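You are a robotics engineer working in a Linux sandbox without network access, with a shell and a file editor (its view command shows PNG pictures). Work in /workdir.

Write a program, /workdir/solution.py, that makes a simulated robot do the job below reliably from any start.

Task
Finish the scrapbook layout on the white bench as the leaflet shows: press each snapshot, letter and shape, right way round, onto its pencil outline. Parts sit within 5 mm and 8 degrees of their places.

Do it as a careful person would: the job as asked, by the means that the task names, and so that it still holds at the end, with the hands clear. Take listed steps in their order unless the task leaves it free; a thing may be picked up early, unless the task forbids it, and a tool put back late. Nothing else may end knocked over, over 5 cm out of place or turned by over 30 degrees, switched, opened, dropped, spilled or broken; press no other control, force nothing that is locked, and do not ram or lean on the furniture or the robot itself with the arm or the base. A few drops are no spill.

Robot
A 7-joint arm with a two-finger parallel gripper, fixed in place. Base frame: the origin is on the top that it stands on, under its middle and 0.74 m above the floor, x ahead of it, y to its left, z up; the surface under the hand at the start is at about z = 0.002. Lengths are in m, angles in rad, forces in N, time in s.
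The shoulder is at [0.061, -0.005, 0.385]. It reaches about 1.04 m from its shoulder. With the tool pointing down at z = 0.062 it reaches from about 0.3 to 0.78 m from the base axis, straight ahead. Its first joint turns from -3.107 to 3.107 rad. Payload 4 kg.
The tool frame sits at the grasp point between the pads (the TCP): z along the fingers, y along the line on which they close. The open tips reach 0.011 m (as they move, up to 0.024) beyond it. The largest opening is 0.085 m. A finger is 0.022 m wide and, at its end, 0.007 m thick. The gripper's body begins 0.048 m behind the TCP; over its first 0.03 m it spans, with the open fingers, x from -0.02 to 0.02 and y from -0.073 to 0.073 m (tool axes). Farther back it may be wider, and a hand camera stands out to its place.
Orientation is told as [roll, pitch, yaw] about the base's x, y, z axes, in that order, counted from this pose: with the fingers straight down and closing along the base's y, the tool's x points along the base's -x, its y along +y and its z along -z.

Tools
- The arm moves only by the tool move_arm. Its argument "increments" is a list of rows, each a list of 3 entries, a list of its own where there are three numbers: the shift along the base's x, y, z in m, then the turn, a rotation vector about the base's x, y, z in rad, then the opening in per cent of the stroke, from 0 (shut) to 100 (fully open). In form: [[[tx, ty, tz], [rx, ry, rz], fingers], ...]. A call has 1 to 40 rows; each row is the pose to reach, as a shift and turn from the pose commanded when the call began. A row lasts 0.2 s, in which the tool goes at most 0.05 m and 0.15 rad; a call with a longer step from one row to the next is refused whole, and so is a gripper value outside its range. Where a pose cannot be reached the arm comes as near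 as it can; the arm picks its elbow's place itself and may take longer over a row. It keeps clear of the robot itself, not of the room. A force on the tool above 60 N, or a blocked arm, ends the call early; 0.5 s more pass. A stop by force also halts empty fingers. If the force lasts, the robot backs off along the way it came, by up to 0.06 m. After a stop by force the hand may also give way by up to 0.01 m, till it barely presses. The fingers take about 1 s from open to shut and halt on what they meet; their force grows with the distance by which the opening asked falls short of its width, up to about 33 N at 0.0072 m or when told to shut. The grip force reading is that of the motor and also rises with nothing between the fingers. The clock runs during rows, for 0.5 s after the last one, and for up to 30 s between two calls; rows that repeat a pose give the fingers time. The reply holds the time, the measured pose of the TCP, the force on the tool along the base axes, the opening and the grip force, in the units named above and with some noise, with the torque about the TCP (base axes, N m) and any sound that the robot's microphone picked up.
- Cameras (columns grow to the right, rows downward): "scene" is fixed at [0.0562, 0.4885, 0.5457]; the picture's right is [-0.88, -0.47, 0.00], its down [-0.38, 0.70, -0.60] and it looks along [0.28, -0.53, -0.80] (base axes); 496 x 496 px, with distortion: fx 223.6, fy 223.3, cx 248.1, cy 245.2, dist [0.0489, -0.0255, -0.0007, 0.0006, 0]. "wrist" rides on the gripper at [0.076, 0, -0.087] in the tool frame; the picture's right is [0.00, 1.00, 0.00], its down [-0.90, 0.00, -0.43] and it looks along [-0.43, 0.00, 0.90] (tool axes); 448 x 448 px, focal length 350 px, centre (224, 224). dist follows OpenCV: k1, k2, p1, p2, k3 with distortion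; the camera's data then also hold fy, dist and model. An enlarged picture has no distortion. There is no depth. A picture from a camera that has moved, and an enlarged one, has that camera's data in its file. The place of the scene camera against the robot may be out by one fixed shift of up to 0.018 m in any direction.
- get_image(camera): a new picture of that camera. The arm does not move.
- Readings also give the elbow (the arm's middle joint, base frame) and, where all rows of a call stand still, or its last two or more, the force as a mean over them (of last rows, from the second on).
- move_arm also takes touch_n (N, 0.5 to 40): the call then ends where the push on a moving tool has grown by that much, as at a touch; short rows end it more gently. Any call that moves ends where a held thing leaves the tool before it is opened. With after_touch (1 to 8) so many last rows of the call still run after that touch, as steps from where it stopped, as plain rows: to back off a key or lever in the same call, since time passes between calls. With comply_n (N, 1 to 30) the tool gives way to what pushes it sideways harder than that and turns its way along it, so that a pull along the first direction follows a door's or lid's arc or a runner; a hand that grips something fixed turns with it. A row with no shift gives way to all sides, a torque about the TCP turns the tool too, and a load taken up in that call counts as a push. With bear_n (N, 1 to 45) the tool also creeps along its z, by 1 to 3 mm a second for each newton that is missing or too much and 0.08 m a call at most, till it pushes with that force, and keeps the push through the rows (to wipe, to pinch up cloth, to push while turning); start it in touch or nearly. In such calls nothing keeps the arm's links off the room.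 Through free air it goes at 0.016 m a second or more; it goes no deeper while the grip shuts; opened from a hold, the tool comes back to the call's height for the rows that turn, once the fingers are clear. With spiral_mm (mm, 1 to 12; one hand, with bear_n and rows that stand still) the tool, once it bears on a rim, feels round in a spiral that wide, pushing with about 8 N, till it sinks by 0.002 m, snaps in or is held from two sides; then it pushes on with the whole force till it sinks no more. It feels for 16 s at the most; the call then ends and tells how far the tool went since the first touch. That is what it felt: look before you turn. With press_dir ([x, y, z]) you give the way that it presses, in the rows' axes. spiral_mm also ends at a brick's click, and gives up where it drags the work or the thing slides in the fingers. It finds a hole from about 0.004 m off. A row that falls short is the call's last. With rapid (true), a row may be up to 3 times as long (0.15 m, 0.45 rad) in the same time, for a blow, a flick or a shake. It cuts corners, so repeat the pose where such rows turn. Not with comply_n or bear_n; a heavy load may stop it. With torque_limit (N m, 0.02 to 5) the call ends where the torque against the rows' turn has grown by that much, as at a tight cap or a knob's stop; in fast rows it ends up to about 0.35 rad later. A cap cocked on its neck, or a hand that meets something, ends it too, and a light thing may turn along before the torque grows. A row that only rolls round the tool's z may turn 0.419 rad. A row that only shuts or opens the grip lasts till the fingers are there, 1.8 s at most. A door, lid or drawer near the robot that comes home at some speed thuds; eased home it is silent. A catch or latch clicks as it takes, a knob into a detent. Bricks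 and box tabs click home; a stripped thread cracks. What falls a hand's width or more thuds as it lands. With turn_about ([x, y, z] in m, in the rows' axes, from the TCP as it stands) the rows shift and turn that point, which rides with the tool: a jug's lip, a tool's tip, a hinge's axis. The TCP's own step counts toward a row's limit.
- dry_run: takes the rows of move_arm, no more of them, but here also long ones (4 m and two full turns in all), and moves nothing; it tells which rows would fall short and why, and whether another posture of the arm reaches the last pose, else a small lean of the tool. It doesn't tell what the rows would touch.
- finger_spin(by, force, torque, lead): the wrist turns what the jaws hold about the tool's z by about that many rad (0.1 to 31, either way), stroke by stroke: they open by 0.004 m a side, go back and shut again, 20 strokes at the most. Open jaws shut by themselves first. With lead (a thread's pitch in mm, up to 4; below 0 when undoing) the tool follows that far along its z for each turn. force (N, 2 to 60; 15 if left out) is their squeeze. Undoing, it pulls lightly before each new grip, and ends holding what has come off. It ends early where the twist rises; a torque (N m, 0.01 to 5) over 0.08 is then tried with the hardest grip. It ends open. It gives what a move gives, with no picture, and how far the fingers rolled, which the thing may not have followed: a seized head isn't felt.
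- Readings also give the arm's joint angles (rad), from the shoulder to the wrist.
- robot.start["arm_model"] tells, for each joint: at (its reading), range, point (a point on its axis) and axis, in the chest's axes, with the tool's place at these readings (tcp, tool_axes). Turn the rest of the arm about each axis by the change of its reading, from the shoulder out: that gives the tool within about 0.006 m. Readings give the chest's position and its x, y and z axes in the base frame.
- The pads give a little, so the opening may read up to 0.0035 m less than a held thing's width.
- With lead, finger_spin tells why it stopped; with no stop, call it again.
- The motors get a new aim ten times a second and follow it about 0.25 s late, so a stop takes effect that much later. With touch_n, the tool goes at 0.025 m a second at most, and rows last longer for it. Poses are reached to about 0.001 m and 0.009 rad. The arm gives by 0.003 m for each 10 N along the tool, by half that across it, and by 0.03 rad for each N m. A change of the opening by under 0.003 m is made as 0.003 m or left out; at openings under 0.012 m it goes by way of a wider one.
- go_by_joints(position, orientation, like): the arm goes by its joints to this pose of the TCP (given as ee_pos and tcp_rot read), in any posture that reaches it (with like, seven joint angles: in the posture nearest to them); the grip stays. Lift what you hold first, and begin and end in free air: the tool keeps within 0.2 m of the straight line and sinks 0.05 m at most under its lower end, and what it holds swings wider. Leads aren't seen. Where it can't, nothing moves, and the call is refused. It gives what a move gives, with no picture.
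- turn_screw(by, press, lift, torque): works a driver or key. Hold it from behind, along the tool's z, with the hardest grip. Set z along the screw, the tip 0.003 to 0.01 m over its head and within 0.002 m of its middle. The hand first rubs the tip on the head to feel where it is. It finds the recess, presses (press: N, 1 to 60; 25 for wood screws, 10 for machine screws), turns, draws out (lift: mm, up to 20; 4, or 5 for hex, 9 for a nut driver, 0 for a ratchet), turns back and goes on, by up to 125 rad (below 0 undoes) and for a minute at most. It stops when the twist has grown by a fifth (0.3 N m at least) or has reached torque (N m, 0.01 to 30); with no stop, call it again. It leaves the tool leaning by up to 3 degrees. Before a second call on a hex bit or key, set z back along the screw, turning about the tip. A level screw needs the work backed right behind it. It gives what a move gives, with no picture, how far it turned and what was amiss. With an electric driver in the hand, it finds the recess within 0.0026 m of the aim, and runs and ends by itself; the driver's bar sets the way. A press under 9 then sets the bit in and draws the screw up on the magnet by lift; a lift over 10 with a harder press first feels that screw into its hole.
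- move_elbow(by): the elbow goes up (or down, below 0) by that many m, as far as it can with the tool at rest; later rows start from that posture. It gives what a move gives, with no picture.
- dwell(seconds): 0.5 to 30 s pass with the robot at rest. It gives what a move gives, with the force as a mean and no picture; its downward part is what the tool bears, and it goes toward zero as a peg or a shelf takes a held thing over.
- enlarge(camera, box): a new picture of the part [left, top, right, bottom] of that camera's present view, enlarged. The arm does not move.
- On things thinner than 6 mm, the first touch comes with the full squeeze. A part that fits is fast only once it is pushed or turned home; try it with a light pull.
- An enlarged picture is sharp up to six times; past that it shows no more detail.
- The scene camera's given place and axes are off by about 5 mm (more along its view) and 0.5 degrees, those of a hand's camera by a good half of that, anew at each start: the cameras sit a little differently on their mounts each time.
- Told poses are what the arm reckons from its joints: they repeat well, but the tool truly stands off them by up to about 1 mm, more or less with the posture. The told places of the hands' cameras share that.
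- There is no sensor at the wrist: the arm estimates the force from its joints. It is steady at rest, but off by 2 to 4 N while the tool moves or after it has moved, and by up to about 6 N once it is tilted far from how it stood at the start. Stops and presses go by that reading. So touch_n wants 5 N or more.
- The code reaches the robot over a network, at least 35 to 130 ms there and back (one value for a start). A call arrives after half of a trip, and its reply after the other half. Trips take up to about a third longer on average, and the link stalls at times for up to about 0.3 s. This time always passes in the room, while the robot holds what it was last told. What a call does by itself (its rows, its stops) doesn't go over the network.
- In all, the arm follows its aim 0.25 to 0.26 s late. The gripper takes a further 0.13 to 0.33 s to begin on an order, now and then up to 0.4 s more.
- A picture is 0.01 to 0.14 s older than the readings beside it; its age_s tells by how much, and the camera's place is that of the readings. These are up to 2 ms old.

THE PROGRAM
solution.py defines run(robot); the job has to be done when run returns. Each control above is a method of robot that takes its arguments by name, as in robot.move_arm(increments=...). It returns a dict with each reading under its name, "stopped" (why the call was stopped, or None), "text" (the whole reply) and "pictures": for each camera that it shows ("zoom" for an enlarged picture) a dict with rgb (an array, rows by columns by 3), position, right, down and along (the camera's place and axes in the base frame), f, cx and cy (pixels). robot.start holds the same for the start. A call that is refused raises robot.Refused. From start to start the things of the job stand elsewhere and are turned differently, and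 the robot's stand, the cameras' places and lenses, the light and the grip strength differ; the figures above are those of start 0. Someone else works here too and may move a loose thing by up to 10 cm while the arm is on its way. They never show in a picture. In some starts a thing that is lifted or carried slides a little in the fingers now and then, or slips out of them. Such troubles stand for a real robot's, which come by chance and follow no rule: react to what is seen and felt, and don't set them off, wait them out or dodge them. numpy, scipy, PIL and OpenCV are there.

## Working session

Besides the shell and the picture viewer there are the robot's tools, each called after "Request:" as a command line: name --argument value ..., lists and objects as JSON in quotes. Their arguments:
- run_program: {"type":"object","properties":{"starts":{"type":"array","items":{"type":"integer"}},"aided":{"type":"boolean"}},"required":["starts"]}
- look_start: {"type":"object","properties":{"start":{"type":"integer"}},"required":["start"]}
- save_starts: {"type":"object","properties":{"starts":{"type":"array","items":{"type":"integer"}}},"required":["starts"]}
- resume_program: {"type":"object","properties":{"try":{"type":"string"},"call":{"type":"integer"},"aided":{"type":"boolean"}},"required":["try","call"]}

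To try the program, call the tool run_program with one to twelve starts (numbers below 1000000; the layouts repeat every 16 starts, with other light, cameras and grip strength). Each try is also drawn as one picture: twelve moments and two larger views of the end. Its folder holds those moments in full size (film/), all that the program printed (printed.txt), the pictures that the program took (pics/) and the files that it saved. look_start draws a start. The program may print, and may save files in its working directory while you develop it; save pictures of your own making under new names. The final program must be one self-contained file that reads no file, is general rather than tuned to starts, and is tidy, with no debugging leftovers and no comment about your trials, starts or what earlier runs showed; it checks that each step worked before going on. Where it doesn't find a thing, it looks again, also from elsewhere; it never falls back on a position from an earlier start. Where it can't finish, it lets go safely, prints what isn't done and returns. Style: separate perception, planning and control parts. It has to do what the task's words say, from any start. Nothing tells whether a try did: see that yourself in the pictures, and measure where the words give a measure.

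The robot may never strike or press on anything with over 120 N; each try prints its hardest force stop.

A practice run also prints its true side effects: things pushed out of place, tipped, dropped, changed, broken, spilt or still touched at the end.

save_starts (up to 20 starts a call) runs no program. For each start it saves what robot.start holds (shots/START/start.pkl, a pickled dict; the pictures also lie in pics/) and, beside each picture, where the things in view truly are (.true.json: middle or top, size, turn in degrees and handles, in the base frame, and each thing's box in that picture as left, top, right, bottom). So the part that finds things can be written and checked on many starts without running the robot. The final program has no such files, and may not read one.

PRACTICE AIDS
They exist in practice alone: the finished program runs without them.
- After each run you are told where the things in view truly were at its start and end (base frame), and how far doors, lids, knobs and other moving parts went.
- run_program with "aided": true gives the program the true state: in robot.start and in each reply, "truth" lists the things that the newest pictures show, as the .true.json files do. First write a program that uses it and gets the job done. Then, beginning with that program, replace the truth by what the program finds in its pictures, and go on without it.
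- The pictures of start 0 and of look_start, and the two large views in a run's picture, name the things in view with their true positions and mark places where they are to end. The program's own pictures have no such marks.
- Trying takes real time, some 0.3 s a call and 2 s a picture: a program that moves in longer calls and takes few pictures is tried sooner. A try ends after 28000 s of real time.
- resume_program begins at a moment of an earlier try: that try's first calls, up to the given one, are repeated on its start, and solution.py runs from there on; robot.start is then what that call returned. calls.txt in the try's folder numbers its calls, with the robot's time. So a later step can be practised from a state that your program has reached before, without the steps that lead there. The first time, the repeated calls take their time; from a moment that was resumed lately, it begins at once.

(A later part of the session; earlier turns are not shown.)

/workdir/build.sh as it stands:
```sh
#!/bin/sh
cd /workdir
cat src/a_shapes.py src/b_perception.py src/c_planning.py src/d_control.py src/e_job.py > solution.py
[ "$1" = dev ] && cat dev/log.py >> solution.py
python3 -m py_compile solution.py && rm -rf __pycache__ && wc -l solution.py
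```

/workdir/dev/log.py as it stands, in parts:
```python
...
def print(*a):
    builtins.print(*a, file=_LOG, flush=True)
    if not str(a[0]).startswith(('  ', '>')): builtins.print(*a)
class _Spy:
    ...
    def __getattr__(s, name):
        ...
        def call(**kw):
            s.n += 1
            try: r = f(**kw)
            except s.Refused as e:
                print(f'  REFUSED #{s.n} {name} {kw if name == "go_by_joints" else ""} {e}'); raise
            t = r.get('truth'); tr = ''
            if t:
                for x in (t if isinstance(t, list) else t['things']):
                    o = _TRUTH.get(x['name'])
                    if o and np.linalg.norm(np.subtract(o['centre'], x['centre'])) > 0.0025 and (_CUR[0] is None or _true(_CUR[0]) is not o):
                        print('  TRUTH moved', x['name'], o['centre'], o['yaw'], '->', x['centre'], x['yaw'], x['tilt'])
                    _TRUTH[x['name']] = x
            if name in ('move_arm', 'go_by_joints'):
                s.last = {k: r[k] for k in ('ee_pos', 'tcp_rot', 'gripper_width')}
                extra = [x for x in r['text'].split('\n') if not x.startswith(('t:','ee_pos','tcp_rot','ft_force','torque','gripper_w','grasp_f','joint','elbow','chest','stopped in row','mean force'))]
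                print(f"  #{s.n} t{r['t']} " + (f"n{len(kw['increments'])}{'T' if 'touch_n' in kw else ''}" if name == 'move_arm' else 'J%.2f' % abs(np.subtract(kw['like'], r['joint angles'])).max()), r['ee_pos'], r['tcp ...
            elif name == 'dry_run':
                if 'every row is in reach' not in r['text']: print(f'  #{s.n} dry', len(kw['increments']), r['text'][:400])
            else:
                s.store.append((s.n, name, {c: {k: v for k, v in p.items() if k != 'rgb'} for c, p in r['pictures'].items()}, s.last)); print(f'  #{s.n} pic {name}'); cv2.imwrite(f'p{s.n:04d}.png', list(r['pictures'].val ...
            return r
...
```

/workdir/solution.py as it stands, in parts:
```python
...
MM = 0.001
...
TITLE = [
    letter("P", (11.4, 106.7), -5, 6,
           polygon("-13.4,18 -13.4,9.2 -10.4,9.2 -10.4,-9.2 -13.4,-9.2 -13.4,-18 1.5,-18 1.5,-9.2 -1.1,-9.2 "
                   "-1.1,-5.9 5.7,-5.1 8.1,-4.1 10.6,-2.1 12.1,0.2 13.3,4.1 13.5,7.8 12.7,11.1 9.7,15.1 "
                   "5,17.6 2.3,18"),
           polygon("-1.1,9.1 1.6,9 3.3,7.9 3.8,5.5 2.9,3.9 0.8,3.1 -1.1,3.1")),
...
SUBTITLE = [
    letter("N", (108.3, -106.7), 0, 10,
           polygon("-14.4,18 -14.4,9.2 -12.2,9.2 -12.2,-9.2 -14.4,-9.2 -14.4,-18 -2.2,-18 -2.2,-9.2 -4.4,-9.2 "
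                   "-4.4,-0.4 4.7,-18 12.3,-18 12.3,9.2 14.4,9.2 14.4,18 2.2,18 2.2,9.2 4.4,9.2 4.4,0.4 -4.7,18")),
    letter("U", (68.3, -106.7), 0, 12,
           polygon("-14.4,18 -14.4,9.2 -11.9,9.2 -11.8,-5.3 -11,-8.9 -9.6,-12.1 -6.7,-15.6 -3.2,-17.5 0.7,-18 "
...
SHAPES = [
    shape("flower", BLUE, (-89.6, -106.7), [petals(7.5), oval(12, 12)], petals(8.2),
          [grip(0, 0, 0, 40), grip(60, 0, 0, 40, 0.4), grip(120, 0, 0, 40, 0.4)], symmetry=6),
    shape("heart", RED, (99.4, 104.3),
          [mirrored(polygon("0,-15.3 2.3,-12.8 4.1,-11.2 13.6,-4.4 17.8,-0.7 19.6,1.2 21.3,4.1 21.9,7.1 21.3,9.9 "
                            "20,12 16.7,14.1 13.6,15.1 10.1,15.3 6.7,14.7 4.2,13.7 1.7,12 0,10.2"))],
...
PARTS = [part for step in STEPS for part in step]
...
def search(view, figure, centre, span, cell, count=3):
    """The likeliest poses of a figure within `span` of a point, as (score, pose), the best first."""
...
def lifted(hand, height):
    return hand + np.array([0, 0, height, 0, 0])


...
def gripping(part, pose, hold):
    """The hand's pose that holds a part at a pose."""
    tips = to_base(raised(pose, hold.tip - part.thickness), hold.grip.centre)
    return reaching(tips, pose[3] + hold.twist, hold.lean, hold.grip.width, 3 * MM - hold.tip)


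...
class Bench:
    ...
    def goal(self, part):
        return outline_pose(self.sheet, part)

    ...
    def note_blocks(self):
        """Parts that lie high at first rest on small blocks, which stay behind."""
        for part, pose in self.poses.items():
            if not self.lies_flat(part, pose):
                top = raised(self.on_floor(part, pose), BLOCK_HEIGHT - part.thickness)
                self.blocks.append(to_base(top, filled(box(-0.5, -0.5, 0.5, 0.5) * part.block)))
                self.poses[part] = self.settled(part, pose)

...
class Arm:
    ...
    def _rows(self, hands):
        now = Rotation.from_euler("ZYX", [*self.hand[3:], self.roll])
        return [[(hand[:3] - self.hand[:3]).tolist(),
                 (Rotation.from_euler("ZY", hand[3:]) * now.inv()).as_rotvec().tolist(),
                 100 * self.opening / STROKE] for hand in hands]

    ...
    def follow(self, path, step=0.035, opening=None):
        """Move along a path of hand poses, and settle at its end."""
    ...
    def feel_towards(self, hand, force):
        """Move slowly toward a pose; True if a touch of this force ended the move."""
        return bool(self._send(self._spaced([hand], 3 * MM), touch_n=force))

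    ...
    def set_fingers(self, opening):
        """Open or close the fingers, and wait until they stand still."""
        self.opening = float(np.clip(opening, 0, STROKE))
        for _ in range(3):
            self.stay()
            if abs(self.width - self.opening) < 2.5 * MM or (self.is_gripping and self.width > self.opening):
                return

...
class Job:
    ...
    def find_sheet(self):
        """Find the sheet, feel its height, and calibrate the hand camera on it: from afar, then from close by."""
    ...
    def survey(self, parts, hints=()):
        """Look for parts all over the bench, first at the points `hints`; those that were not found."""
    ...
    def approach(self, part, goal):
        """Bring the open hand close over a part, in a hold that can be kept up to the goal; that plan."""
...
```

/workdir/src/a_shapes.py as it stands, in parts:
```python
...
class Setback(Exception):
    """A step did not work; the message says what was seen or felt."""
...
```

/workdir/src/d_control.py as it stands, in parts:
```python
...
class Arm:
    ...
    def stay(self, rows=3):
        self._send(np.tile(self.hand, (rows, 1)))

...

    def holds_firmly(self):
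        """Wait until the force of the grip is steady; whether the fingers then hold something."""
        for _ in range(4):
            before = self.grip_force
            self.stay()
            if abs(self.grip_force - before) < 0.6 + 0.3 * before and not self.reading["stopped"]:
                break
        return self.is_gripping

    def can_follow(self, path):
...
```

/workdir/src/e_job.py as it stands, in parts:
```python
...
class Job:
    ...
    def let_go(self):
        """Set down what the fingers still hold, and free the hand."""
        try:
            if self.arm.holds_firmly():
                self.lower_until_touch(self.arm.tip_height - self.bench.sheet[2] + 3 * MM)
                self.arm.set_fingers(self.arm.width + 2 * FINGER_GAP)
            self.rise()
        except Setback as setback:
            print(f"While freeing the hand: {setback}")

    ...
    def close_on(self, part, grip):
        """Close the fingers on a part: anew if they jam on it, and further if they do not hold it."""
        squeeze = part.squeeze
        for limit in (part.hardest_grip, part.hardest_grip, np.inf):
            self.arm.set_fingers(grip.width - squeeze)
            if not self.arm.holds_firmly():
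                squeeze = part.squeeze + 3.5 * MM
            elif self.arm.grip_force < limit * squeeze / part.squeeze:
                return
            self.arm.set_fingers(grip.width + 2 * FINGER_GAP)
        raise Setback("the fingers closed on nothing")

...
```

```bash
cd /workdir && python3 - <<'EOF'
import re
L=open('runs/031_start1015/log.txt').read().split('\n')
def f(x):
    m=re.match(r'  #(\d+) t(\S+) (\S+) \[.*?, .*?, (\S+)\] .* F \[(.*?)\] w (\S+) (\S+)',x)
    return f"  t{m.group(2)} {m.group(3)} z{m.group(4)} F[{m.group(5)}] w{m.group(6)} g{m.group(7)}"+(' LOST' if 'left the tool' in x else '') if m else None
for i,l in enumerate(L):
    if l.startswith('> grasp') and ('letter' in l or 'flower' in l):
        j=i+1
        while not L[j].startswith('>'): j+=1
        seg=[f(x) for x in L[i+2:j+3]]
        seg=[s for s in seg if s]
        if len(seg)>5 or any('LOST' in s for s in seg):
            print(l); print('\n'.join(seg))
EOF
```

```text
> grasp letter P grip 90 twist -6.28 lean 0.0 tip 0.5
  t267.0 n6T z0.0338 F[0.5, 1.6, -0.8] w0.0524 g0.1
  t269.4 n3 z0.0341 F[0.4, 1.3, -1.0] w0.0383 g7.2 LOST
  t271.2 n3 z0.0342 F[0.4, 1.2, -1.0] w0.0392 g6.8 LOST
  t272.8 n3 z0.0343 F[0.5, 1.5, -1.2] w0.038 g1.8 LOST
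  t274.5 n3 z0.0342 F[0.8, 1.5, -1.2] w0.0367 g3.7
  t275.7 n3 z0.0342 F[0.4, 1.5, -1.4] w0.0367 g3.3
  t277.0 n3 z0.053 F[0.4, 0.6, -1.2] w0.0367 g3.3
  t281.0 n17 z0.053 F[-0.9, 1.9, -0.5] w0.0367 g3.5
> grasp letter O grip 90 twist -6.28 lean 0.0 tip 0.5
  t310.4 n6T z0.0345 F[0.6, 1.6, 0.8] w0.0524 g0.1
  t312.5 n3 z0.0337 F[0.3, 2.0, 0.5] w0.0383 g5.4 LOST
  t313.8 n3 z0.0341 F[-0.1, 2.6, 1.0] w0.0392 g3.6 LOST
  t315.9 n3 z0.0344 F[0.1, 2.8, 1.0] w0.0376 g1.3 LOST
  t317.4 n3 z0.0345 F[0.2, 2.7, 0.9] w0.0392 g5.0 LOST
  t319.1 n3 z0.0348 F[-0.1, 2.4, 1.8] w0.0364 g2.7 LOST
  t320.3 n3 z0.0529 F[-0.9, 0.7, -1.9] w0.0364 g3.3
  t323.4 n12 z0.0532 F[1.4, 2.2, 0.7] w0.0364 g3.5
> grasp letter R grip 90 twist -6.28 lean 0.0 tip 0.5
  t352.5 n5T z0.0338 F[-0.3, 0.2, -0.5] w0.052 g0.0
  t354.9 n3 z0.034 F[0.1, 0.1, -0.5] w0.0389 g1.1 LOST
  t356.6 n3 z0.0339 F[0.0, 0.2, -0.5] w0.0445 g0.0 LOST
  t358.4 n3 z0.034 F[0.2, 0.0, -0.3] w0.0389 g4.3
  t361.0 n3 z0.0339 F[0.7, 0.1, -0.3] w0.038 g2.0 LOST
  t362.8 n3 z0.034 F[0.9, 0.3, -0.3] w0.0445 g1.5 LOST
  t364.4 n3 z0.0529 F[0.9, -0.9, -1.5] w0.0373 g0.2 LOST
  t365.6 n3 z0.053 F[0.8, -0.9, -1.4] w0.0344 g0.0
> grasp letter R grip 90 twist -6.28 lean 0.1 tip 0.1
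  t395.3 n6T z0.0346 F[-0.4, 1.8, 0.2] w0.0524 g0.1
  t397.9 n3 z0.0346 F[-0.9, 1.7, 0.7] w0.0376 g8.1
  t399.4 n3 z0.0348 F[-0.1, 1.7, -0.4] w0.04 g9.0 LOST
  t400.5 n3 z0.0351 F[-0.6, 1.6, -0.2] w0.0324 g12.9 LOST
  t402.3 n3 z0.0352 F[-0.3, 1.6, -0.8] w0.0337 g2.4
  t403.5 n3 z0.0353 F[-0.5, 1.7, -0.6] w0.0347 g13.0
  t405.3 n3 z0.0352 F[-0.6, 1.9, -0.4] w0.0517 g0.0
  t407.1 n3 z0.0358 F[-0.4, 1.7, 0.5] w0.0367 g3.0
  t408.4 n3 z0.0358 F[-0.1, 1.9, 0.7] w0.0367 g3.2
  t409.6 n3 z0.0536 F[-0.6, 0.2, -1.2] w0.0364 g2.9
  t412.8 n13 z0.053 F[-1.0, 0.4, 0.1] w0.0364 g3.6
> grasp letter R grip 90 twist -9.42 lean 0.0 tip 0.5
  t435.8 n6T z0.0273 F[0.7, 0.8, 0.3] w0.0524 g0.1
  t437.6 n3 z0.0274 F[0.0, 0.3, -0.4] w0.036 g4.0
  t439.1 n3 z0.0278 F[-0.5, 1.2, -0.3] w0.038 g0.0 LOST
  t440.8 n3 z0.0279 F[-0.4, 1.3, 0.0] w0.0367 g5.7
  t442.7 n3 z0.0279 F[-0.4, 1.3, -0.3] w0.0364 g3.9
  t444.1 n4 z0.053 F[-0.2, 2.1, 1.0] w0.0364 g4.2
  t445.2 n2 z0.0527 F[0.6, 0.7, 1.7] w0.0367 g4.1
> grasp letter C grip 90 twist -6.28 lean 0.0 tip 0.5
  t478.6 n5T z0.0339 F[1.8, 1.2, 0.8] w0.052 g0.1
  t481.0 n3 z0.0344 F[1.4, 0.3, -0.3] w0.0383 g1.1 LOST
  t482.7 n3 z0.0346 F[1.2, 0.1, -0.1] w0.038 g6.5
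  t484.2 n3 z0.0348 F[1.2, 0.1, -0.3] w0.0448 g0.8 LOST
  t485.5 n3 z0.0351 F[0.8, 0.1, 0.6] w0.0331 g15.8
  t486.4 n3 z0.035 F[1.3, -0.2, -0.3] w0.0389 g0.3 LOST
  t487.6 n3 z0.0349 F[1.3, -0.1, -0.2] w0.0517 g0.0
  t490.8 n3 z0.035 F[1.2, -0.1, -0.1] w0.0337 g7.6
  t492.0 n3 z0.035 F[1.1, -0.2, -0.2] w0.034 g7.1
  t493.3 n3 z0.0535 F[0.2, -0.6, 0.4] w0.034 g7.0
  t495.9 n10 z0.0531 F[-0.8, 2.0, -0.6] w0.034 g6.3
> grasp letter N grip 90 twist -9.42 lean 0.5 tip -1.2
  t545.3 n6T z0.0348 F[2.0, -0.6, -1.1] w0.0524 g0.1
  t546.5 n3 z0.0353 F[1.1, -0.8, -0.4] w0.0347 g10.1
  t547.5 n3 z0.0352 F[1.0, -1.0, -1.4] w0.038 g2.4 LOST
  t549.1 n3 z0.0353 F[1.1, -0.6, -1.2] w0.0452 g0.1 LOST
  t550.9 n3 z0.0356 F[0.8, -0.3, -0.9] w0.0383 g1.1
  t552.6 n3 z0.0357 F[0.9, -0.2, -1.3] w0.0389 g1.7
  t554.5 n3 z0.0547 F[-0.3, -0.2, -0.5] w0.0419 g1.4 LOST
  t555.7 n3 z0.0547 F[-0.5, -0.5, -0.4] w0.0347 g0.1
> grasp letter N grip 90 twist -9.42 lean 0.4 tip -0.9
  t583.7 n6T z0.0351 F[-1.7, 0.1, 0.7] w0.0524 g0.1
  t584.9 n3 z0.035 F[-2.6, -0.4, 0.5] w0.0347 g10.4
  t586.0 n3 z0.0353 F[-2.1, 0.3, -0.1] w0.0389 g4.4 LOST
  t587.4 n3 z0.0352 F[-2.1, 0.3, -1.4] w0.0383 g1.4 LOST
  t589.1 n3 z0.0355 F[-2.2, 0.0, -1.1] w0.0376 g0.1
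  t590.5 n3 z0.0357 F[-2.5, 0.0, 0.3] w0.032 g13.7
  t591.7 n3 z0.0351 F[-0.8, 0.0, -1.4] w0.0524 g0.1
  t592.9 n3 z0.0354 F[-1.0, 0.0, 0.0] w0.0353 g8.3
  t593.9 n3 z0.0353 F[-0.2, 0.4, -0.2] w0.0392 g1.2 LOST
  t595.4 n3 z0.0353 F[-0.4, 0.5, -1.0] w0.0383 g1.8 LOST
  t597.3 n3 z0.0355 F[1.2, 1.0, -0.3] w0.0436 g1.2
  t599.0 n3 z0.0551 F[1.8, 1.0, -0.4] w0.0367 g0.1 LOST
  t600.2 n3 z0.0551 F[1.6, 0.9, -0.5] w0.034 g0.0
> grasp letter N grip 90 twist -9.42 lean 0.6 tip -1.6
  t680.3 n6T z0.034 F[0.9, 0.1, 0.4] w0.0524 g0.0
  t682.5 n3 z0.0341 F[1.0, 0.1, 0.4] w0.0383 g6.5 LOST
  t684.6 n3 z0.0344 F[1.5, 0.4, 0.8] w0.032 g13.3
  t685.2 n3 z0.034 F[1.1, 0.1, 0.4] w0.0367 g3.6 LOST
  t686.6 n3 z0.0342 F[1.0, 0.1, 0.2] w0.0364 g3.6
  t688.0 n4 z0.0549 F[0.4, 0.8, -0.8] w0.0364 g3.3
  t691.8 n16 z0.0551 F[-0.8, 1.0, -0.4] w0.0364 g3.1
> grasp letter U grip 90 twist -9.42 lean 0.3 tip -0.5
  t724.7 n6T z0.0351 F[1.1, 0.5, -0.1] w0.052 g0.0
  t726.1 n3 z0.036 F[-0.4, 0.9, 0.3] w0.0347 g15.4
  t727.1 n3 z0.0356 F[0.9, 0.7, 0.6] w0.038 g1.8 LOST
  t728.8 n3 z0.0355 F[0.8, 0.6, 0.7] w0.0389 g5.8
  t730.2 n3 z0.0358 F[1.2, 0.8, 0.8] w0.038 g1.0 LOST
  t732.1 n3 z0.0359 F[0.9, 0.4, 0.6] w0.0439 g1.1
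  t733.7 n3 z0.0544 F[1.1, -0.4, -0.8] w0.0364 g0.1 LOST
  t734.9 n3 z0.0546 F[1.2, -0.5, -0.9] w0.0364 g0.1
> grasp letter U grip 90 twist -6.28 lean -0.3 tip -0.5
  t761.9 n6T z0.0354 F[-0.8, -0.1, 1.0] w0.052 g0.1
  t764.0 n3 z0.0358 F[-1.1, -0.3, 1.4] w0.038 g1.6 LOST
  t766.0 n3 z0.0359 F[-0.7, -0.1, 1.2] w0.0328 g0.0
  t767.2 n3 z0.036 F[-0.5, 0.0, 1.4] w0.0331 g16.2
  t768.0 n3 z0.0358 F[-0.8, 0.0, 1.6] w0.038 g1.8 LOST
  t769.3 n3 z0.036 F[-0.7, -0.2, 1.8] w0.036 g4.1
  t770.5 n3 z0.0547 F[-0.2, 0.8, -0.4] w0.036 g3.8
  t774.7 n18 z0.0543 F[1.0, -0.5, -0.8] w0.036 g4.3
> grasp letter F grip 90 twist -6.28 lean -0.2 tip -0.2
  t807.2 n6T z0.0354 F[0.5, -0.3, 1.2] w0.0524 g0.0
  t809.9 n3 z0.035 F[-0.4, 0.9, 0.3] w0.0367 g6.1 LOST
  t811.1 n3 z0.0349 F[-0.4, 0.6, 0.3] w0.0364 g4.0
  t812.3 n3 z0.0537 F[0.4, -0.2, 0.2] w0.0364 g4.0
  t816.4 n17 z0.0552 F[-0.2, 0.4, -0.2] w0.0364 g4.5
> grasp flower grip 0 twist -7.85 lean 0.0 tip 0.5
  t861.4 n5T z0.0345 F[1.0, -0.8, 1.1] w0.0524 g0.0
  t862.6 n3 z0.0345 F[0.5, -1.2, 2.2] w0.0353 g5.3
  t863.6 n3 z0.0345 F[0.7, -0.3, 1.7] w0.038 g0.4 LOST
  t865.4 n3 z0.0348 F[0.8, -0.5, 1.3] w0.0364 g2.4
  t866.5 n3 z0.0347 F[0.3, -0.5, 1.6] w0.0367 g2.7 LOST
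  t867.8 n3 z0.0348 F[0.5, -0.6, 1.8] w0.0367 g3.8 LOST
  t869.1 n3 z0.0534 F[0.4, -0.1, 0.1] w0.0356 g0.1 LOST
  t870.4 n3 z0.0531 F[0.3, -0.3, 0.1] w0.0356 g0.1
```

```bash
cd /workdir && cat > dev/x6.py <<'EOF'


def _run(robot):
    job = Job(robot); arm = job.arm; bench = job.bench
    job.find_sheet(); job.survey(PARTS); bench.note_blocks()
    def rows(ws):
        out = []
        for w in ws:
            arm.opening = w * MM
            out += arm._rows([arm.hand])
        return out
    def call(ws):
        r = robot.move_arm(increments=rows(ws)); arm.reading = r
        return f"{r['gripper_width']*1e3:.1f}/{r['grasp_force']:.1f}" + ('!' if r['stopped'] else '')
    def dwell():
        r = robot.dwell(seconds=0.5)
        return f"{r['gripper_width']*1e3:.1f}/{r['grasp_force']:.1f}"
    ways = {'direct35': [[35] * 3], 'direct32': [[32] * 3], 'direct37': [[37] * 3], 'via41': [[41] * 3, [35] * 3], 'steps': [[41] * 3, [38] * 3, [35] * 3],
            'ramp': [list(np.linspace(51, 35, 17))], 'steps32': [[41] * 3, [38] * 3, [35] * 3, [32] * 3]}
    for part in (TITLE[0], TITLE[2], SUBTITLE[0], SHAPES[0]):
        for name, way in ways.items():
            plan = job.approach(part, bench.goal(part))
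            hand = gripping(part, bench.poses[part], plan.hold)
            arm.follow([lifted(hand, 0.015)], step=0.02); arm.feel_towards(hand, 7)
            for rep in range(2):
                s = [call(ws) for ws in way] + ['|'] + [dwell() for _ in range(5)]
                print('X', part.name, name.ljust(9), ' '.join(s))
                arm.set_fingers(0.052)
            arm.follow([lifted(hand, 0.02)], step=0.01)
EOF
./build.sh dev && cat dev/x6.py >> solution.py
```

```text
1699 solution.py
```

Request:
run_program --starts '[1015]' --aided true

```text
start 1015: the program ran to its end; ended at 119 s after 70 calls; force stops 0; side effects: sp p is still touched; picture: runs/032_start1015/film.png
truly, at the start (base frame, m): foam sticker c middle [0.586, 0.136, 0.014], turned -135.0 degrees; foam sticker r middle [0.688, 0.128, 0.014], turned -135.0 degrees; foam sticker o middle [0.484, 0.145, 0.014], turned -135.0 degrees; foam sticker p middle [0.633, 0.183, 0.014], turned -135.0 degrees; foam sticker f middle [0.578, 0.238, 0.014], turned -135.0 degrees; foam sticker u middle [0.641, 0.081, 0.014], turned -135.0 degrees; foam sticker n middle [0.54, 0.09, 0.014], turned -135.0 degrees; teal framed snapshot middle [0.232, -0.32, 0.014], turned -135.0 degrees; pink framed snapshot middle [0.18, -0.202, 0.014], turned -135.0 degrees; green framed snapshot middle [0.113, -0.269, 0.014], turned -135.0 degrees; red foam heart middle [0.529, 0.194, 0.014], turned -135.0 degrees; blue foam flower middle [0.595, 0.035, 0.015], turned -135.0 degrees; pencil marked layout sheet middle [0.375, -0.064, 0.004], turned -135.0 degrees
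truly, at the end (base frame, m): foam sticker c middle [0.586, 0.136, 0.014], turned -135.0 degrees; foam sticker r middle [0.688, 0.128, 0.014], turned -135.0 degrees; foam sticker o middle [0.484, 0.145, 0.014], turned -135.0 degrees; foam sticker p middle [0.633, 0.184, 0.014], turned -135.0 degrees; foam sticker f middle [0.578, 0.238, 0.014], turned -135.0 degrees; foam sticker u middle [0.641, 0.081, 0.014], turned -135.0 degrees; foam sticker n middle [0.54, 0.09, 0.014], turned -135.0 degrees; teal framed snapshot middle [0.232, -0.32, 0.014], turned -135.0 degrees; pink framed snapshot middle [0.18, -0.202, 0.014], turned -135.0 degrees; green framed snapshot middle [0.113, -0.269, 0.014], turned -135.0 degrees; red foam heart middle [0.529, 0.194, 0.014], turned -135.0 degrees; blue foam flower middle [0.595, 0.035, 0.015], turned -135.0 degrees; pencil marked layout sheet middle [0.375, -0.064, 0.004], turned -135.0 degrees; scrapbook layout leaflet middle [0.571, -0.253, 0.133], turned -134.0 degrees
Traceback (most recent call last):
  File "solution.py", line 1692, in run
    try: _run(spy)
         ~~~~^^^^^
  File "solution.py", line 1725, in _run
    s = [call(ws) for ws in way] + ['|'] + [dwell() for _ in range(5)]
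                                            ~~~~~^^
  File "solution.py", line 1715, in dwell
    r = robot.dwell(seconds=0.5)
  File "solution.py", line 1654, in call
    s.store.append((s.n, name, {c: {k: v for k, v in p.items() if k != 'rgb'} for c, p in r['pictures'].items()}, s.last)); print(f'  #{s.n} pic {name}'); cv2.imwrite(f'p{s.n:04d}.png', list(r['pictures'].values())[0]['rgb'][..., ::-1])
                                                                                                                                                                                          ~~~~~~~~~~~~~~~~~~~~~~~~~~~~^^^
IndexError: list index out of range

FINAL green:245.5/0 pink:238.9/0 teal:378.7/0 P:382.4/0 O:264.8/0 R:289.6/0 C:207.4/0 N:352.9/0 U:407.2/0 F:387.2/0 flower:235.5/0 heart:429.3/0
real 115 cpu 24 calls 70
```

```bash
cd /workdir && python3 - <<'EOF'
s=open('dev/log.py').read()
s=s.replace("""            elif name == 'dry_run':""","""            elif name == 'dwell':
                print(f"  #{s.n} t{r['t']} D", r['ee_pos'], r['tcp_rot'], 'F', r['ft_force'], 'w', r['gripper_width'], r['grasp_force'], (r['stopped'] or '')[:70])
            elif name == 'dry_run':""")
open('dev/log.py','w').write(s)
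EOF
./build.sh dev && cat dev/x6.py >> solution.py
```

```text
1701 solution.py
```

Request:
run_program --starts '[1015]' --aided true

```text
start 1015: the program ran to its end; ended at 910 s after 676 calls; force stops 0; side effects: none; picture: runs/033_start1015/film.png
truly, at the start (base frame, m): foam sticker c middle [0.586, 0.136, 0.014], turned -135.0 degrees; foam sticker r middle [0.688, 0.128, 0.014], turned -135.0 degrees; foam sticker o middle [0.484, 0.145, 0.014], turned -135.0 degrees; foam sticker p middle [0.633, 0.183, 0.014], turned -135.0 degrees; foam sticker f middle [0.578, 0.238, 0.014], turned -135.0 degrees; foam sticker u middle [0.641, 0.081, 0.014], turned -135.0 degrees; foam sticker n middle [0.54, 0.09, 0.014], turned -135.0 degrees; teal framed snapshot middle [0.232, -0.32, 0.014], turned -135.0 degrees; pink framed snapshot middle [0.18, -0.202, 0.014], turned -135.0 degrees; green framed snapshot middle [0.113, -0.269, 0.014], turned -135.0 degrees; red foam heart middle [0.529, 0.194, 0.014], turned -135.0 degrees; blue foam flower middle [0.595, 0.035, 0.015], turned -135.0 degrees; pencil marked layout sheet middle [0.375, -0.064, 0.004], turned -135.0 degrees
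truly, at the end (base frame, m): foam sticker c middle [0.586, 0.136, 0.014], turned -135.0 degrees; foam sticker r middle [0.692, 0.133, 0.014], turned -130.0 degrees; foam sticker o middle [0.484, 0.145, 0.014], turned -135.0 degrees; foam sticker p middle [0.627, 0.182, 0.014], turned -134.0 degrees; foam sticker f middle [0.578, 0.238, 0.014], turned -135.0 degrees; foam sticker u middle [0.641, 0.081, 0.014], turned -135.0 degrees; foam sticker n middle [0.538, 0.088, 0.014], turned -134.0 degrees; teal framed snapshot middle [0.232, -0.32, 0.014], turned -135.0 degrees; pink framed snapshot middle [0.18, -0.202, 0.014], turned -135.0 degrees; green framed snapshot middle [0.113, -0.269, 0.014], turned -135.0 degrees; red foam heart middle [0.529, 0.194, 0.014], turned -135.0 degrees; blue foam flower middle [0.596, 0.035, 0.015], turned -133.0 degrees; pencil marked layout sheet middle [0.375, -0.064, 0.004], turned -135.0 degrees; scrapbook layout leaflet middle [0.571, -0.253, 0.133], turned -134.0 degrees
15.2 35.6/5.7 38.0/1.7 36.0/2.3 36.7/3.1
X letter N direct35  38.9/0.1! | 32.8/14.7 36.7/3.7 36.7/3.0 36.7/3.3 36.7/3.5
X letter N direct32  33.7/9.6 | 34.4/6.3 34.4/6.1 34.4/5.9 34.4/6.9 34.4/6.4
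X letter N direct32  34.0/6.7 | 34.0/6.3 34.0/7.0 34.0/7.3 34.0/6.9 34.0/6.9
X letter N direct37  38.0/1.8 | 38.0/2.2 38.0/2.1 38.0/2.4 38.0/1.8 38.0/1.6
X letter N direct37  38.0/1.8 | 38.0/2.5 38.0/2.6 38.0/2.1 38.0/2.3 38.0/2.3
X letter N via41     40.9/0.0 34.7/5.4 | 34.7/5.9 34.7/5.9 34.7/5.5 34.7/5.6 34.7/5.6
X letter N via41     40.3/0.0 38.9/1.0! | 35.3/11.6 36.4/6.4 32.0/12.2 35.6/4.7 38.0/1.8
X letter N steps     40.9/0.1 38.0/1.8 36.7/3.4! | 36.4/3.5 36.4/3.0 36.4/3.3 36.4/3.8 36.4/3.8
X letter N steps     41.2/0.1 38.0/2.0 32.0/2.1 | 36.4/3.5 36.7/3.2 36.7/3.2 36.7/3.3 36.7/3.2
X letter N ramp      36.0/3.5 | 36.0/3.7 36.0/3.9 36.0/3.9 36.0/4.2 36.0/3.6
X letter N ramp      36.7/3.7 | 36.7/4.3 36.7/3.5 36.4/3.6 36.4/3.4 36.4/3.4
X letter N steps32   41.2/0.0 39.2/0.6! 36.4/3.2 34.0/6.9 | 34.0/8.0 34.0/6.6 34.0/7.3 34.0/7.4 34.0/7.6
X letter N steps32   41.6/0.0 39.2/1.3! 38.0/1.8! 34.4/6.6 | 34.4/5.9 34.4/6.7 34.4/5.6 34.4/6.4 34.4/6.6
X flower direct35  34.0/4.2 | 34.0/4.3 34.0/4.2 34.0/4.2 34.0/4.2 34.0/4.3
X flower direct35  36.0/2.6 | 36.0/2.3 36.0/2.5 36.0/2.6 36.0/2.3 36.0/2.9
X flower direct32  33.1/4.5 | 33.7/5.2 33.7/4.5 33.7/4.4 33.7/4.5 33.7/5.1
X flower direct32  32.0/13.3 | 35.3/8.8 34.0/6.1 34.0/4.2 34.0/4.2 34.0/4.2
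X flower direct37  37.3/1.5 | 37.6/1.6 37.6/1.1 37.6/1.4 37.6/1.8 37.6/1.5
X flower direct37  36.7/2.4 | 36.7/1.8 36.7/1.6 36.7/2.0 36.7/1.9 36.7/2.2
X flower via41     41.6/0.1 36.7/3.2! | 35.6/2.5 35.6/2.8 35.6/2.3 35.6/3.1 35.6/2.9
X flower via41     41.2/0.0 34.0/5.0 | 34.4/4.6 34.4/3.9 34.4/3.9 34.0/4.7 34.0/4.3
X flower steps     40.9/0.0 38.3/1.2 37.6/3.8! | 35.3/3.0 35.3/3.1 35.3/3.2 35.3/2.8 35.3/2.9
X flower steps     41.2/0.0 37.6/1.3 37.3/1.4! | 41.2/0.0 36.0/2.2 36.0/2.7 36.0/2.3 36.0/2.5
X flower ramp      40.0/1.1! | 36.0/2.7 36.0/2.3 36.0/2.0 36.0/1.7 36.0/2.4
X flower ramp      44.8/0.0! | 30.4/10.6 31.1/0.0 35.6/3.1 35.6/2.3 35.6/3.3
X flower steps32   41.2/0.0 38.3/0.0! 36.4/4.9! 34.0/4.4 | 33.1/4.5 33.1/5.0 33.1/4.8 33.1/5.0 33.1/4.7
X flower steps32   41.2/0.0 37.6/1.2 38.3/1.1! 41.6/0.0! | 29.2/14.4 32.8/8.2 36.0/1.0 32.8/2.1 33.7/4.9
FINAL green:245.5/0 pink:238.9/0 teal:378.7/0 P:377.7/1 O:264.8/0 R:296.0/5 C:207.4/0 N:350.3/1 U:407.2/0 F:387.2/0 flower:236.5/2 heart:429.3/0
real 864 cpu 38 calls 676
```

```bash
cd /workdir && grep "^X letter [PR]" runs/033_start1015/log.txt | cut -c10-; python3 - <<'EOF'
import re,glob
print()
for f in sorted(glob.glob('runs/02[5-8]*/log.txt')+glob.glob('runs/03[01]*/log.txt')):
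    L=open(f).read().split('\n'); n=0; lost=0; early=0; lift=0
    for i,l in enumerate(L):
        if l.startswith('> grasp') and 'snap' not in l:
            j=i+1
            while not L[j].startswith('>'): j+=1
            n+=1; lost+=any('left the tool' in x for x in L[i:j])
            lift+= L[j].startswith('> carry') and 'left the tool' in L[j+1]
    print(f[5:-8],n,'bouncy',lost,'lost at lift',lift,end=' | ')
EOF
```

```text
P direct35  38.9/0.6! | 32.8/14.6 36.0/7.2 38.9/1.1 32.4/13.7 35.3/6.2
P direct35  38.3/1.4! | 32.4/14.1 36.0/4.8 36.7/3.1 36.7/3.2 36.7/3.4
P direct32  34.4/6.4 | 34.4/7.2 34.4/7.1 34.4/7.0 34.4/7.0 34.4/6.9
P direct32  34.4/6.9 | 34.4/7.6 34.4/6.9 34.4/7.1 34.4/7.1 34.4/8.1
P direct37  39.6/0.1! | 46.4/0.3 37.3/2.6 37.6/2.8 37.6/2.9 37.6/2.8
P direct37  38.3/1.4! | 43.2/1.3 40.0/0.2 37.6/0.0 37.3/4.2 38.0/5.6
P via41     41.2/0.0 38.9/0.7! | 32.0/13.3 36.0/6.5 38.3/0.0 35.6/0.3 37.6/4.5
P via41     40.9/0.0 35.6/5.8 | 35.6/5.5 35.6/5.4 35.6/5.1 35.6/5.6 35.6/5.6
P steps     41.2/0.1 40.9/1.3! 38.3/6.7! | 35.6/0.0 35.6/3.2 36.7/3.9 36.7/3.6 36.7/3.2
P steps     41.6/0.1 38.0/2.3 36.7/3.7 | 36.7/4.3 36.4/3.7 36.4/4.3 36.4/3.8 36.4/3.8
P ramp      35.3/12.7 | 38.3/1.9 32.4/14.5 36.0/5.3 38.0/0.8 35.6/4.7
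P ramp      36.4/4.5 | 36.4/4.0 36.4/4.3 36.4/3.8 36.4/4.1 36.4/3.4
P steps32   41.2/0.1 38.0/2.0 38.0/6.3! 34.0/7.8 | 34.0/7.8 34.0/7.6 34.0/8.4 34.0/7.3 34.0/7.8
P steps32   40.9/0.0 39.2/0.1! 36.4/4.2 34.4/7.6 | 34.4/7.6 34.4/7.9 34.4/7.4 34.4/7.8 34.4/7.9
R direct35  36.7/3.2 | 36.7/3.6 36.7/3.4 36.7/3.6 36.7/3.6 36.7/3.7
R direct35  38.3/7.4! | 32.0/12.8 35.3/5.9 37.6/8.7 36.7/3.0 36.7/4.0
R direct32  34.4/5.7 | 34.4/6.5 34.4/6.4 34.4/6.5 34.4/6.8 34.4/6.8
R direct32  34.0/7.1 | 34.0/7.8 34.0/7.2 34.0/7.0 34.0/7.6 34.0/7.3
R direct37  36.0/13.8 | 37.6/4.1 38.9/0.8 32.8/11.1 38.3/1.8 32.8/11.4
R direct37  39.2/3.9! | 37.3/2.6 37.3/2.8 37.3/2.5 37.3/2.3 37.3/2.4
R via41     41.2/0.0 38.9/1.1! | 32.0/12.3 36.0/5.5 38.0/0.2 35.3/0.1 35.6/7.1
R via41     40.9/0.1 36.7/3.2 | 36.4/3.7 36.4/3.3 36.4/3.1 36.4/3.3 36.4/3.5
R steps     41.2/0.2 38.0/1.6 38.9/0.6! | 36.0/2.2 36.7/3.5 36.7/3.5 36.7/4.4 36.7/4.0
R steps     41.2/0.0 38.0/2.1 38.0/1.7! | 36.0/0.9 36.4/4.0 36.4/3.6 36.4/3.0 36.4/3.7
R ramp      39.6/6.8! | 36.4/3.6 36.4/3.4 36.4/3.3 36.4/2.9 36.4/3.5
R ramp      36.0/3.8 | 36.0/4.0 36.0/4.2 36.0/3.9 36.0/4.3 36.0/4.2
R steps32   40.9/0.0 38.0/1.9 38.3/2.0! 34.7/7.6 | 34.0/6.8 34.0/7.3 34.0/7.0 34.0/7.1 34.0/7.3
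R steps32   40.9/0.0 38.3/1.5 38.3/1.3! 34.4/6.4 | 34.4/6.3 34.4/6.4 34.4/6.7 34.4/6.3 34.4/6.9

025_start17 12 bouncy 0 lost at lift 0 | 025_start18 11 bouncy 0 lost at lift 0 | 025_start20 10 bouncy 0 lost at lift 0 | 025_start22 11 bouncy 3 lost at lift 0 | 025_start23 10 bouncy 2 lost at lift 0 | 025_start25 13 bouncy 1 lost at lift 0 | 026_start0 9 bouncy 1 lost at lift 0 | 026_start15 12 bouncy 2 lost at lift 0 | 026_start17 10 bouncy 1 lost at lift 0 | 026_start18 9 bouncy 1 lost at lift 0 | 026_start23 15 bouncy 2 lost at lift 2 | 026_start25 10 bouncy 0 lost at lift 0 | 027_start1 9 bouncy 2 lost at lift 0 | 027_start15 9 bouncy 2 lost at lift 0 | 027_start18 10 bouncy 0 lost at lift 0 | 027_start23 10 bouncy 3 lost at lift 1 | 027_start25 9 bouncy 1 lost at lift 0 | 027_start7 10 bouncy 2 lost at lift 0 | 028_start12 25 bouncy 1 lost at lift 0 | 028_start14 21 bouncy 1 lost at lift 0 | 028_start3 19 bouncy 1 lost at lift 0 | 028_start9 21 bouncy 6 lost at lift 0 | 030_start1013 15 bouncy 8 lost at lift 2 | 031_start1011 9 bouncy 6 lost at lift 0 | 031_start1013 10 bouncy 7 lost at lift 0 | 031_start1015 15 bouncy 14 lost at lift 5 | 031_start1016 10 bouncy 2 lost at lift 0 | 
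```

```bash
cd /workdir && ls old; for d in $(ls -d runs/0*_start* | awk -F_ '!s[$1]++'); do echo -n "$d: "; grep -h -i "squeeze *[:=].*[0-9]\|SQUEEZE =" $d/solution.py | head -3 | cut -c1-110 | tr '\n' ';' | tr -s ' '; echo; done 2>/dev/null | cut -c1-260; head -30 dev/x5.py
```

```text
src_010
src_011
src_020
src_025
src_028
src_029
runs/002_start3: 
runs/003_start0: 
runs/004_start0: 
runs/005_start0: 
runs/006_start0: 
runs/007_start0: SQUEEZE = 4.5 * MM;
runs/008_start0: SQUEEZE = 4.5 * MM;
runs/009_start0: 
runs/010_start1: SQUEEZE = 3.5 * MM;
runs/011_start1:  squeeze: float = 0.005 # by how much the fingers are told to close beyond its width; squeeze=0.0035, grips=[grip(0, 0, 0, 56), grip(0, 0, 18, 56, 0.5), grip(0, 0, -18, 56, 0.5)]);
runs/012_start1: 
runs/013_start1: 
runs/014_start1: 
runs/015_start4: 
runs/016_start1:  squeeze: float = 0.005 # by how much the fingers are told to close beyond its width; squeeze=0.0035, hardest_grip=np.inf,; squeeze = part.squeeze;
runs/017_start5: 
runs/018_start5: 
runs/019_start0:  squeeze: float = 0.005 # by how much the fingers are told to close beyond its width; squeeze=0.0035, hardest_grip=np.inf,; squeeze = part.squeeze;
runs/020_start10:  squeeze: float = 0.005 # by how much the fingers are told to close beyond its width; squeeze=0.0035, hardest_grip=np.inf,; squeeze = part.squeeze;
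runs/021_start13: 
runs/022_start10:  squeeze: float = 0.005 # by how much the fingers are told to close beyond its width; block=(36, 60), squeeze=0.0035, hardest_grip=np.inf,; squeeze = part.squeeze;
runs/023_start0:  squeeze: float = 0.005 # by how much the fingers are told to close beyond its width; block=(36, 60), squeeze=0.0035, hardest_grip=np.inf,; squeeze = part.squeeze;
runs/024_start1:  squeeze: float = 0.005 # by how much the fingers are told to close beyond its width; block=(36, 60), squeeze=0.0035, hardest_grip=np.inf,; squeeze = part.squeeze;
runs/025_start17:  squeeze: float = 0.005 # by how much the fingers are told to close beyond its width; block=(36, 60), squeeze=0.0035, hardest_grip=np.inf,; squeeze = part.squeeze;
runs/026_start0:  squeeze: float = 0.005 # by how much the fingers are told to close beyond its width; block=(36, 60), squeeze=0.0035, hardest_grip=np.inf,; squeeze = part.squeeze;
runs/027_start1:  squeeze: float = 0.005 # by how much the fingers are told to close beyond its width; block=(36, 60), squeeze=0.0035, hardest_grip=np.inf,; squeeze = part.squeeze;
runs/028_start12:  squeeze: float = 0.005 # by how much the fingers are told to close beyond its width; block=(36, 60), squeeze=0.0035, hardest_grip=np.inf,; squeeze = part.squeeze;
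runs/029_start1008:  squeeze: float = 0.005 # by how much the fingers are told to close beyond its width; block=(36, 60), squeeze=0.0035, hardest_grip=np.inf,; squeeze = part.squeeze;
runs/030_start1013:  squeeze: float = 0.005 # by how much the fingers are told to close beyond its width; block=(36, 60), squeeze=0.0035, hardest_grip=np.inf,; squeeze = part.squeeze;
runs/031_start1011:  squeeze: float = 0.005 # by how much the fingers are told to close beyond its width; block=(36, 60), squeeze=0.0035, hardest_grip=np.inf,; squeeze = part.squeeze;
runs/032_start1015:  squeeze: float = 0.005 # by how much the fingers are told to close beyond its width; block=(36, 60), squeeze=0.0035, hardest_grip=np.inf,; squeeze = part.squeeze;
runs/033_start1015:  squeeze: float = 0.005 # by how much the fingers are told to close beyond its width; block=(36, 60), squeeze=0.0035, hardest_grip=np.inf,; squeeze = part.squeeze;
import numpy as np, cv2
def run(robot):
    k = [0]
    def go(w, d=(0,0,0), n=3, rot=(0,0,0), **kw):
        r = robot.move_arm(increments=[[[x*min(1,(i+1)/max(1,n-1)) for x in d],[x*min(1,(i+1)/max(1,n-1)) for x in rot],100*w/85] for i in range(n)], **kw)
        print(f"{r['t']:.1f}", r['ee_pos'], r['ft_force'], f"w{r['gripper_width']*1e3:.1f} f{r['grasp_force']:.1f}", (r['stopped'] or '')[:60]); return r
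    def pic():
        r = robot.get_image(camera='wrist'); k[0] += 1
        cv2.imwrite(f'p{k[0]:04d}.png', r['pictures']['wrist']['rgb'][..., ::-1])
        t = r['truth']; t = t if isinstance(t, list) else t['things']
        print('  pic', k[0], [(x['name'][-6:], x['centre'], x['yaw'], x['tilt']) for x in t if x['name'].endswith(' c')])
    pic()
    go(44, (0,0,0.025)); pic()
    for i in range(3):
        go(0); r = go(0); pic()
        go(44); pic()
        if r['gripper_width'] < 0.002: break
```

```bash
cd /workdir && python3 - <<'EOF'
def sub(path, old, new):
    s = open(path).read()
    assert s.count(old) == 1, (path, old, s.count(old))
    open(path, 'w').write(s.replace(old, new))
sub('src/a_shapes.py', '''    squeeze: float = 0.005        # by how much the fingers are told to close beyond its width
    hardest_grip: float = 9.0     # N;''', '''    squeeze: float = 0.008        # by how much the fingers are told to close beyond its width
    hardest_grip: float = 14.0    # N;''')
sub('src/d_control.py', '''    def holds_firmly(self):
        """Wait until the force of the grip is steady; whether the fingers then hold something."""
        for _ in range(4):
            before = self.grip_force
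            self.stay()
            if abs(self.grip_force - before) < 0.6 + 0.3 * before and not self.reading["stopped"]:
                break
        return self.is_gripping
''', '''    def grip_settles(self):
        """Wait for the opening and the force of the grip to be steady; whether they came to be."""
        for _ in range(5):
            width, force = self.width, self.grip_force
            self.stay()
            is_steady = abs(self.width - width) < 0.9 * MM and abs(self.grip_force - force) < 0.6 + 0.3 * force
            if is_steady and not self.reading["stopped"]:
                return True
        return False

    def still_holds(self):
        self.grip_settles()
        return self.is_gripping
''')
s=open('src/e_job.py').read()
s=s.replace('''            if not self.arm.holds_firmly():
                squeeze''','''            if not (self.arm.grip_settles() and self.arm.is_gripping):
                squeeze''').replace('holds_firmly','still_holds')
s=s.replace('anew if they jam on it, and further if they do not hold it."""','anew if they jam on it, and further if they do not hold it steadily."""')
s=s.replace('raise Setback("the fingers closed on nothing")','raise Setback("the fingers get no steady hold on it")')
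open('src/e_job.py','w').write(s)
EOF
./build.sh && awk 'length>120' solution.py; ./build.sh dev
cat > dev/grips.py <<'EOF'
import re,glob,sys,numpy as np,collections
W=collections.defaultdict(list)
for f in sorted(sum((glob.glob(f'runs/{p}*/log.txt') for p in sys.argv[1:]),[])):
    L=open(f).read().split('\n'); n=lost=lift=way=0; calls=[]
    for i,l in enumerate(L):
        if l.startswith('> grasp') and 'snap' not in l:
            j=i+1
            while not L[j].startswith('>'): j+=1
            n+=1; lost+=any('left the tool' in x for x in L[i:j]); calls.append(j-i-3)
            if L[j].startswith('> carry'):
                lift+='left the tool' in L[j+1]; way+='left the tool' in L[j+2] and 'left the tool' not in L[j+1]
                m=re.search(r' w (\S+) (\S+)',L[j-1]); W[re.match(r'> grasp (.* grip \d+)',l).group(1)].append((1e3*float(m.group(1)),float(m.group(2))))
    print(f[5:-8],'grasps',n,'bouncy',lost,'calls',calls,'lost at lift',lift,'on the way',way)
for k in sorted(W): a=np.array(W[k]); print(k.ljust(20),len(a),'w',a[:,0].min().round(1),a[:,0].max().round(1),'N',a[:,1].min(),a[:,1].max())
EOF
```

```text
1622 solution.py
1706 solution.py
```

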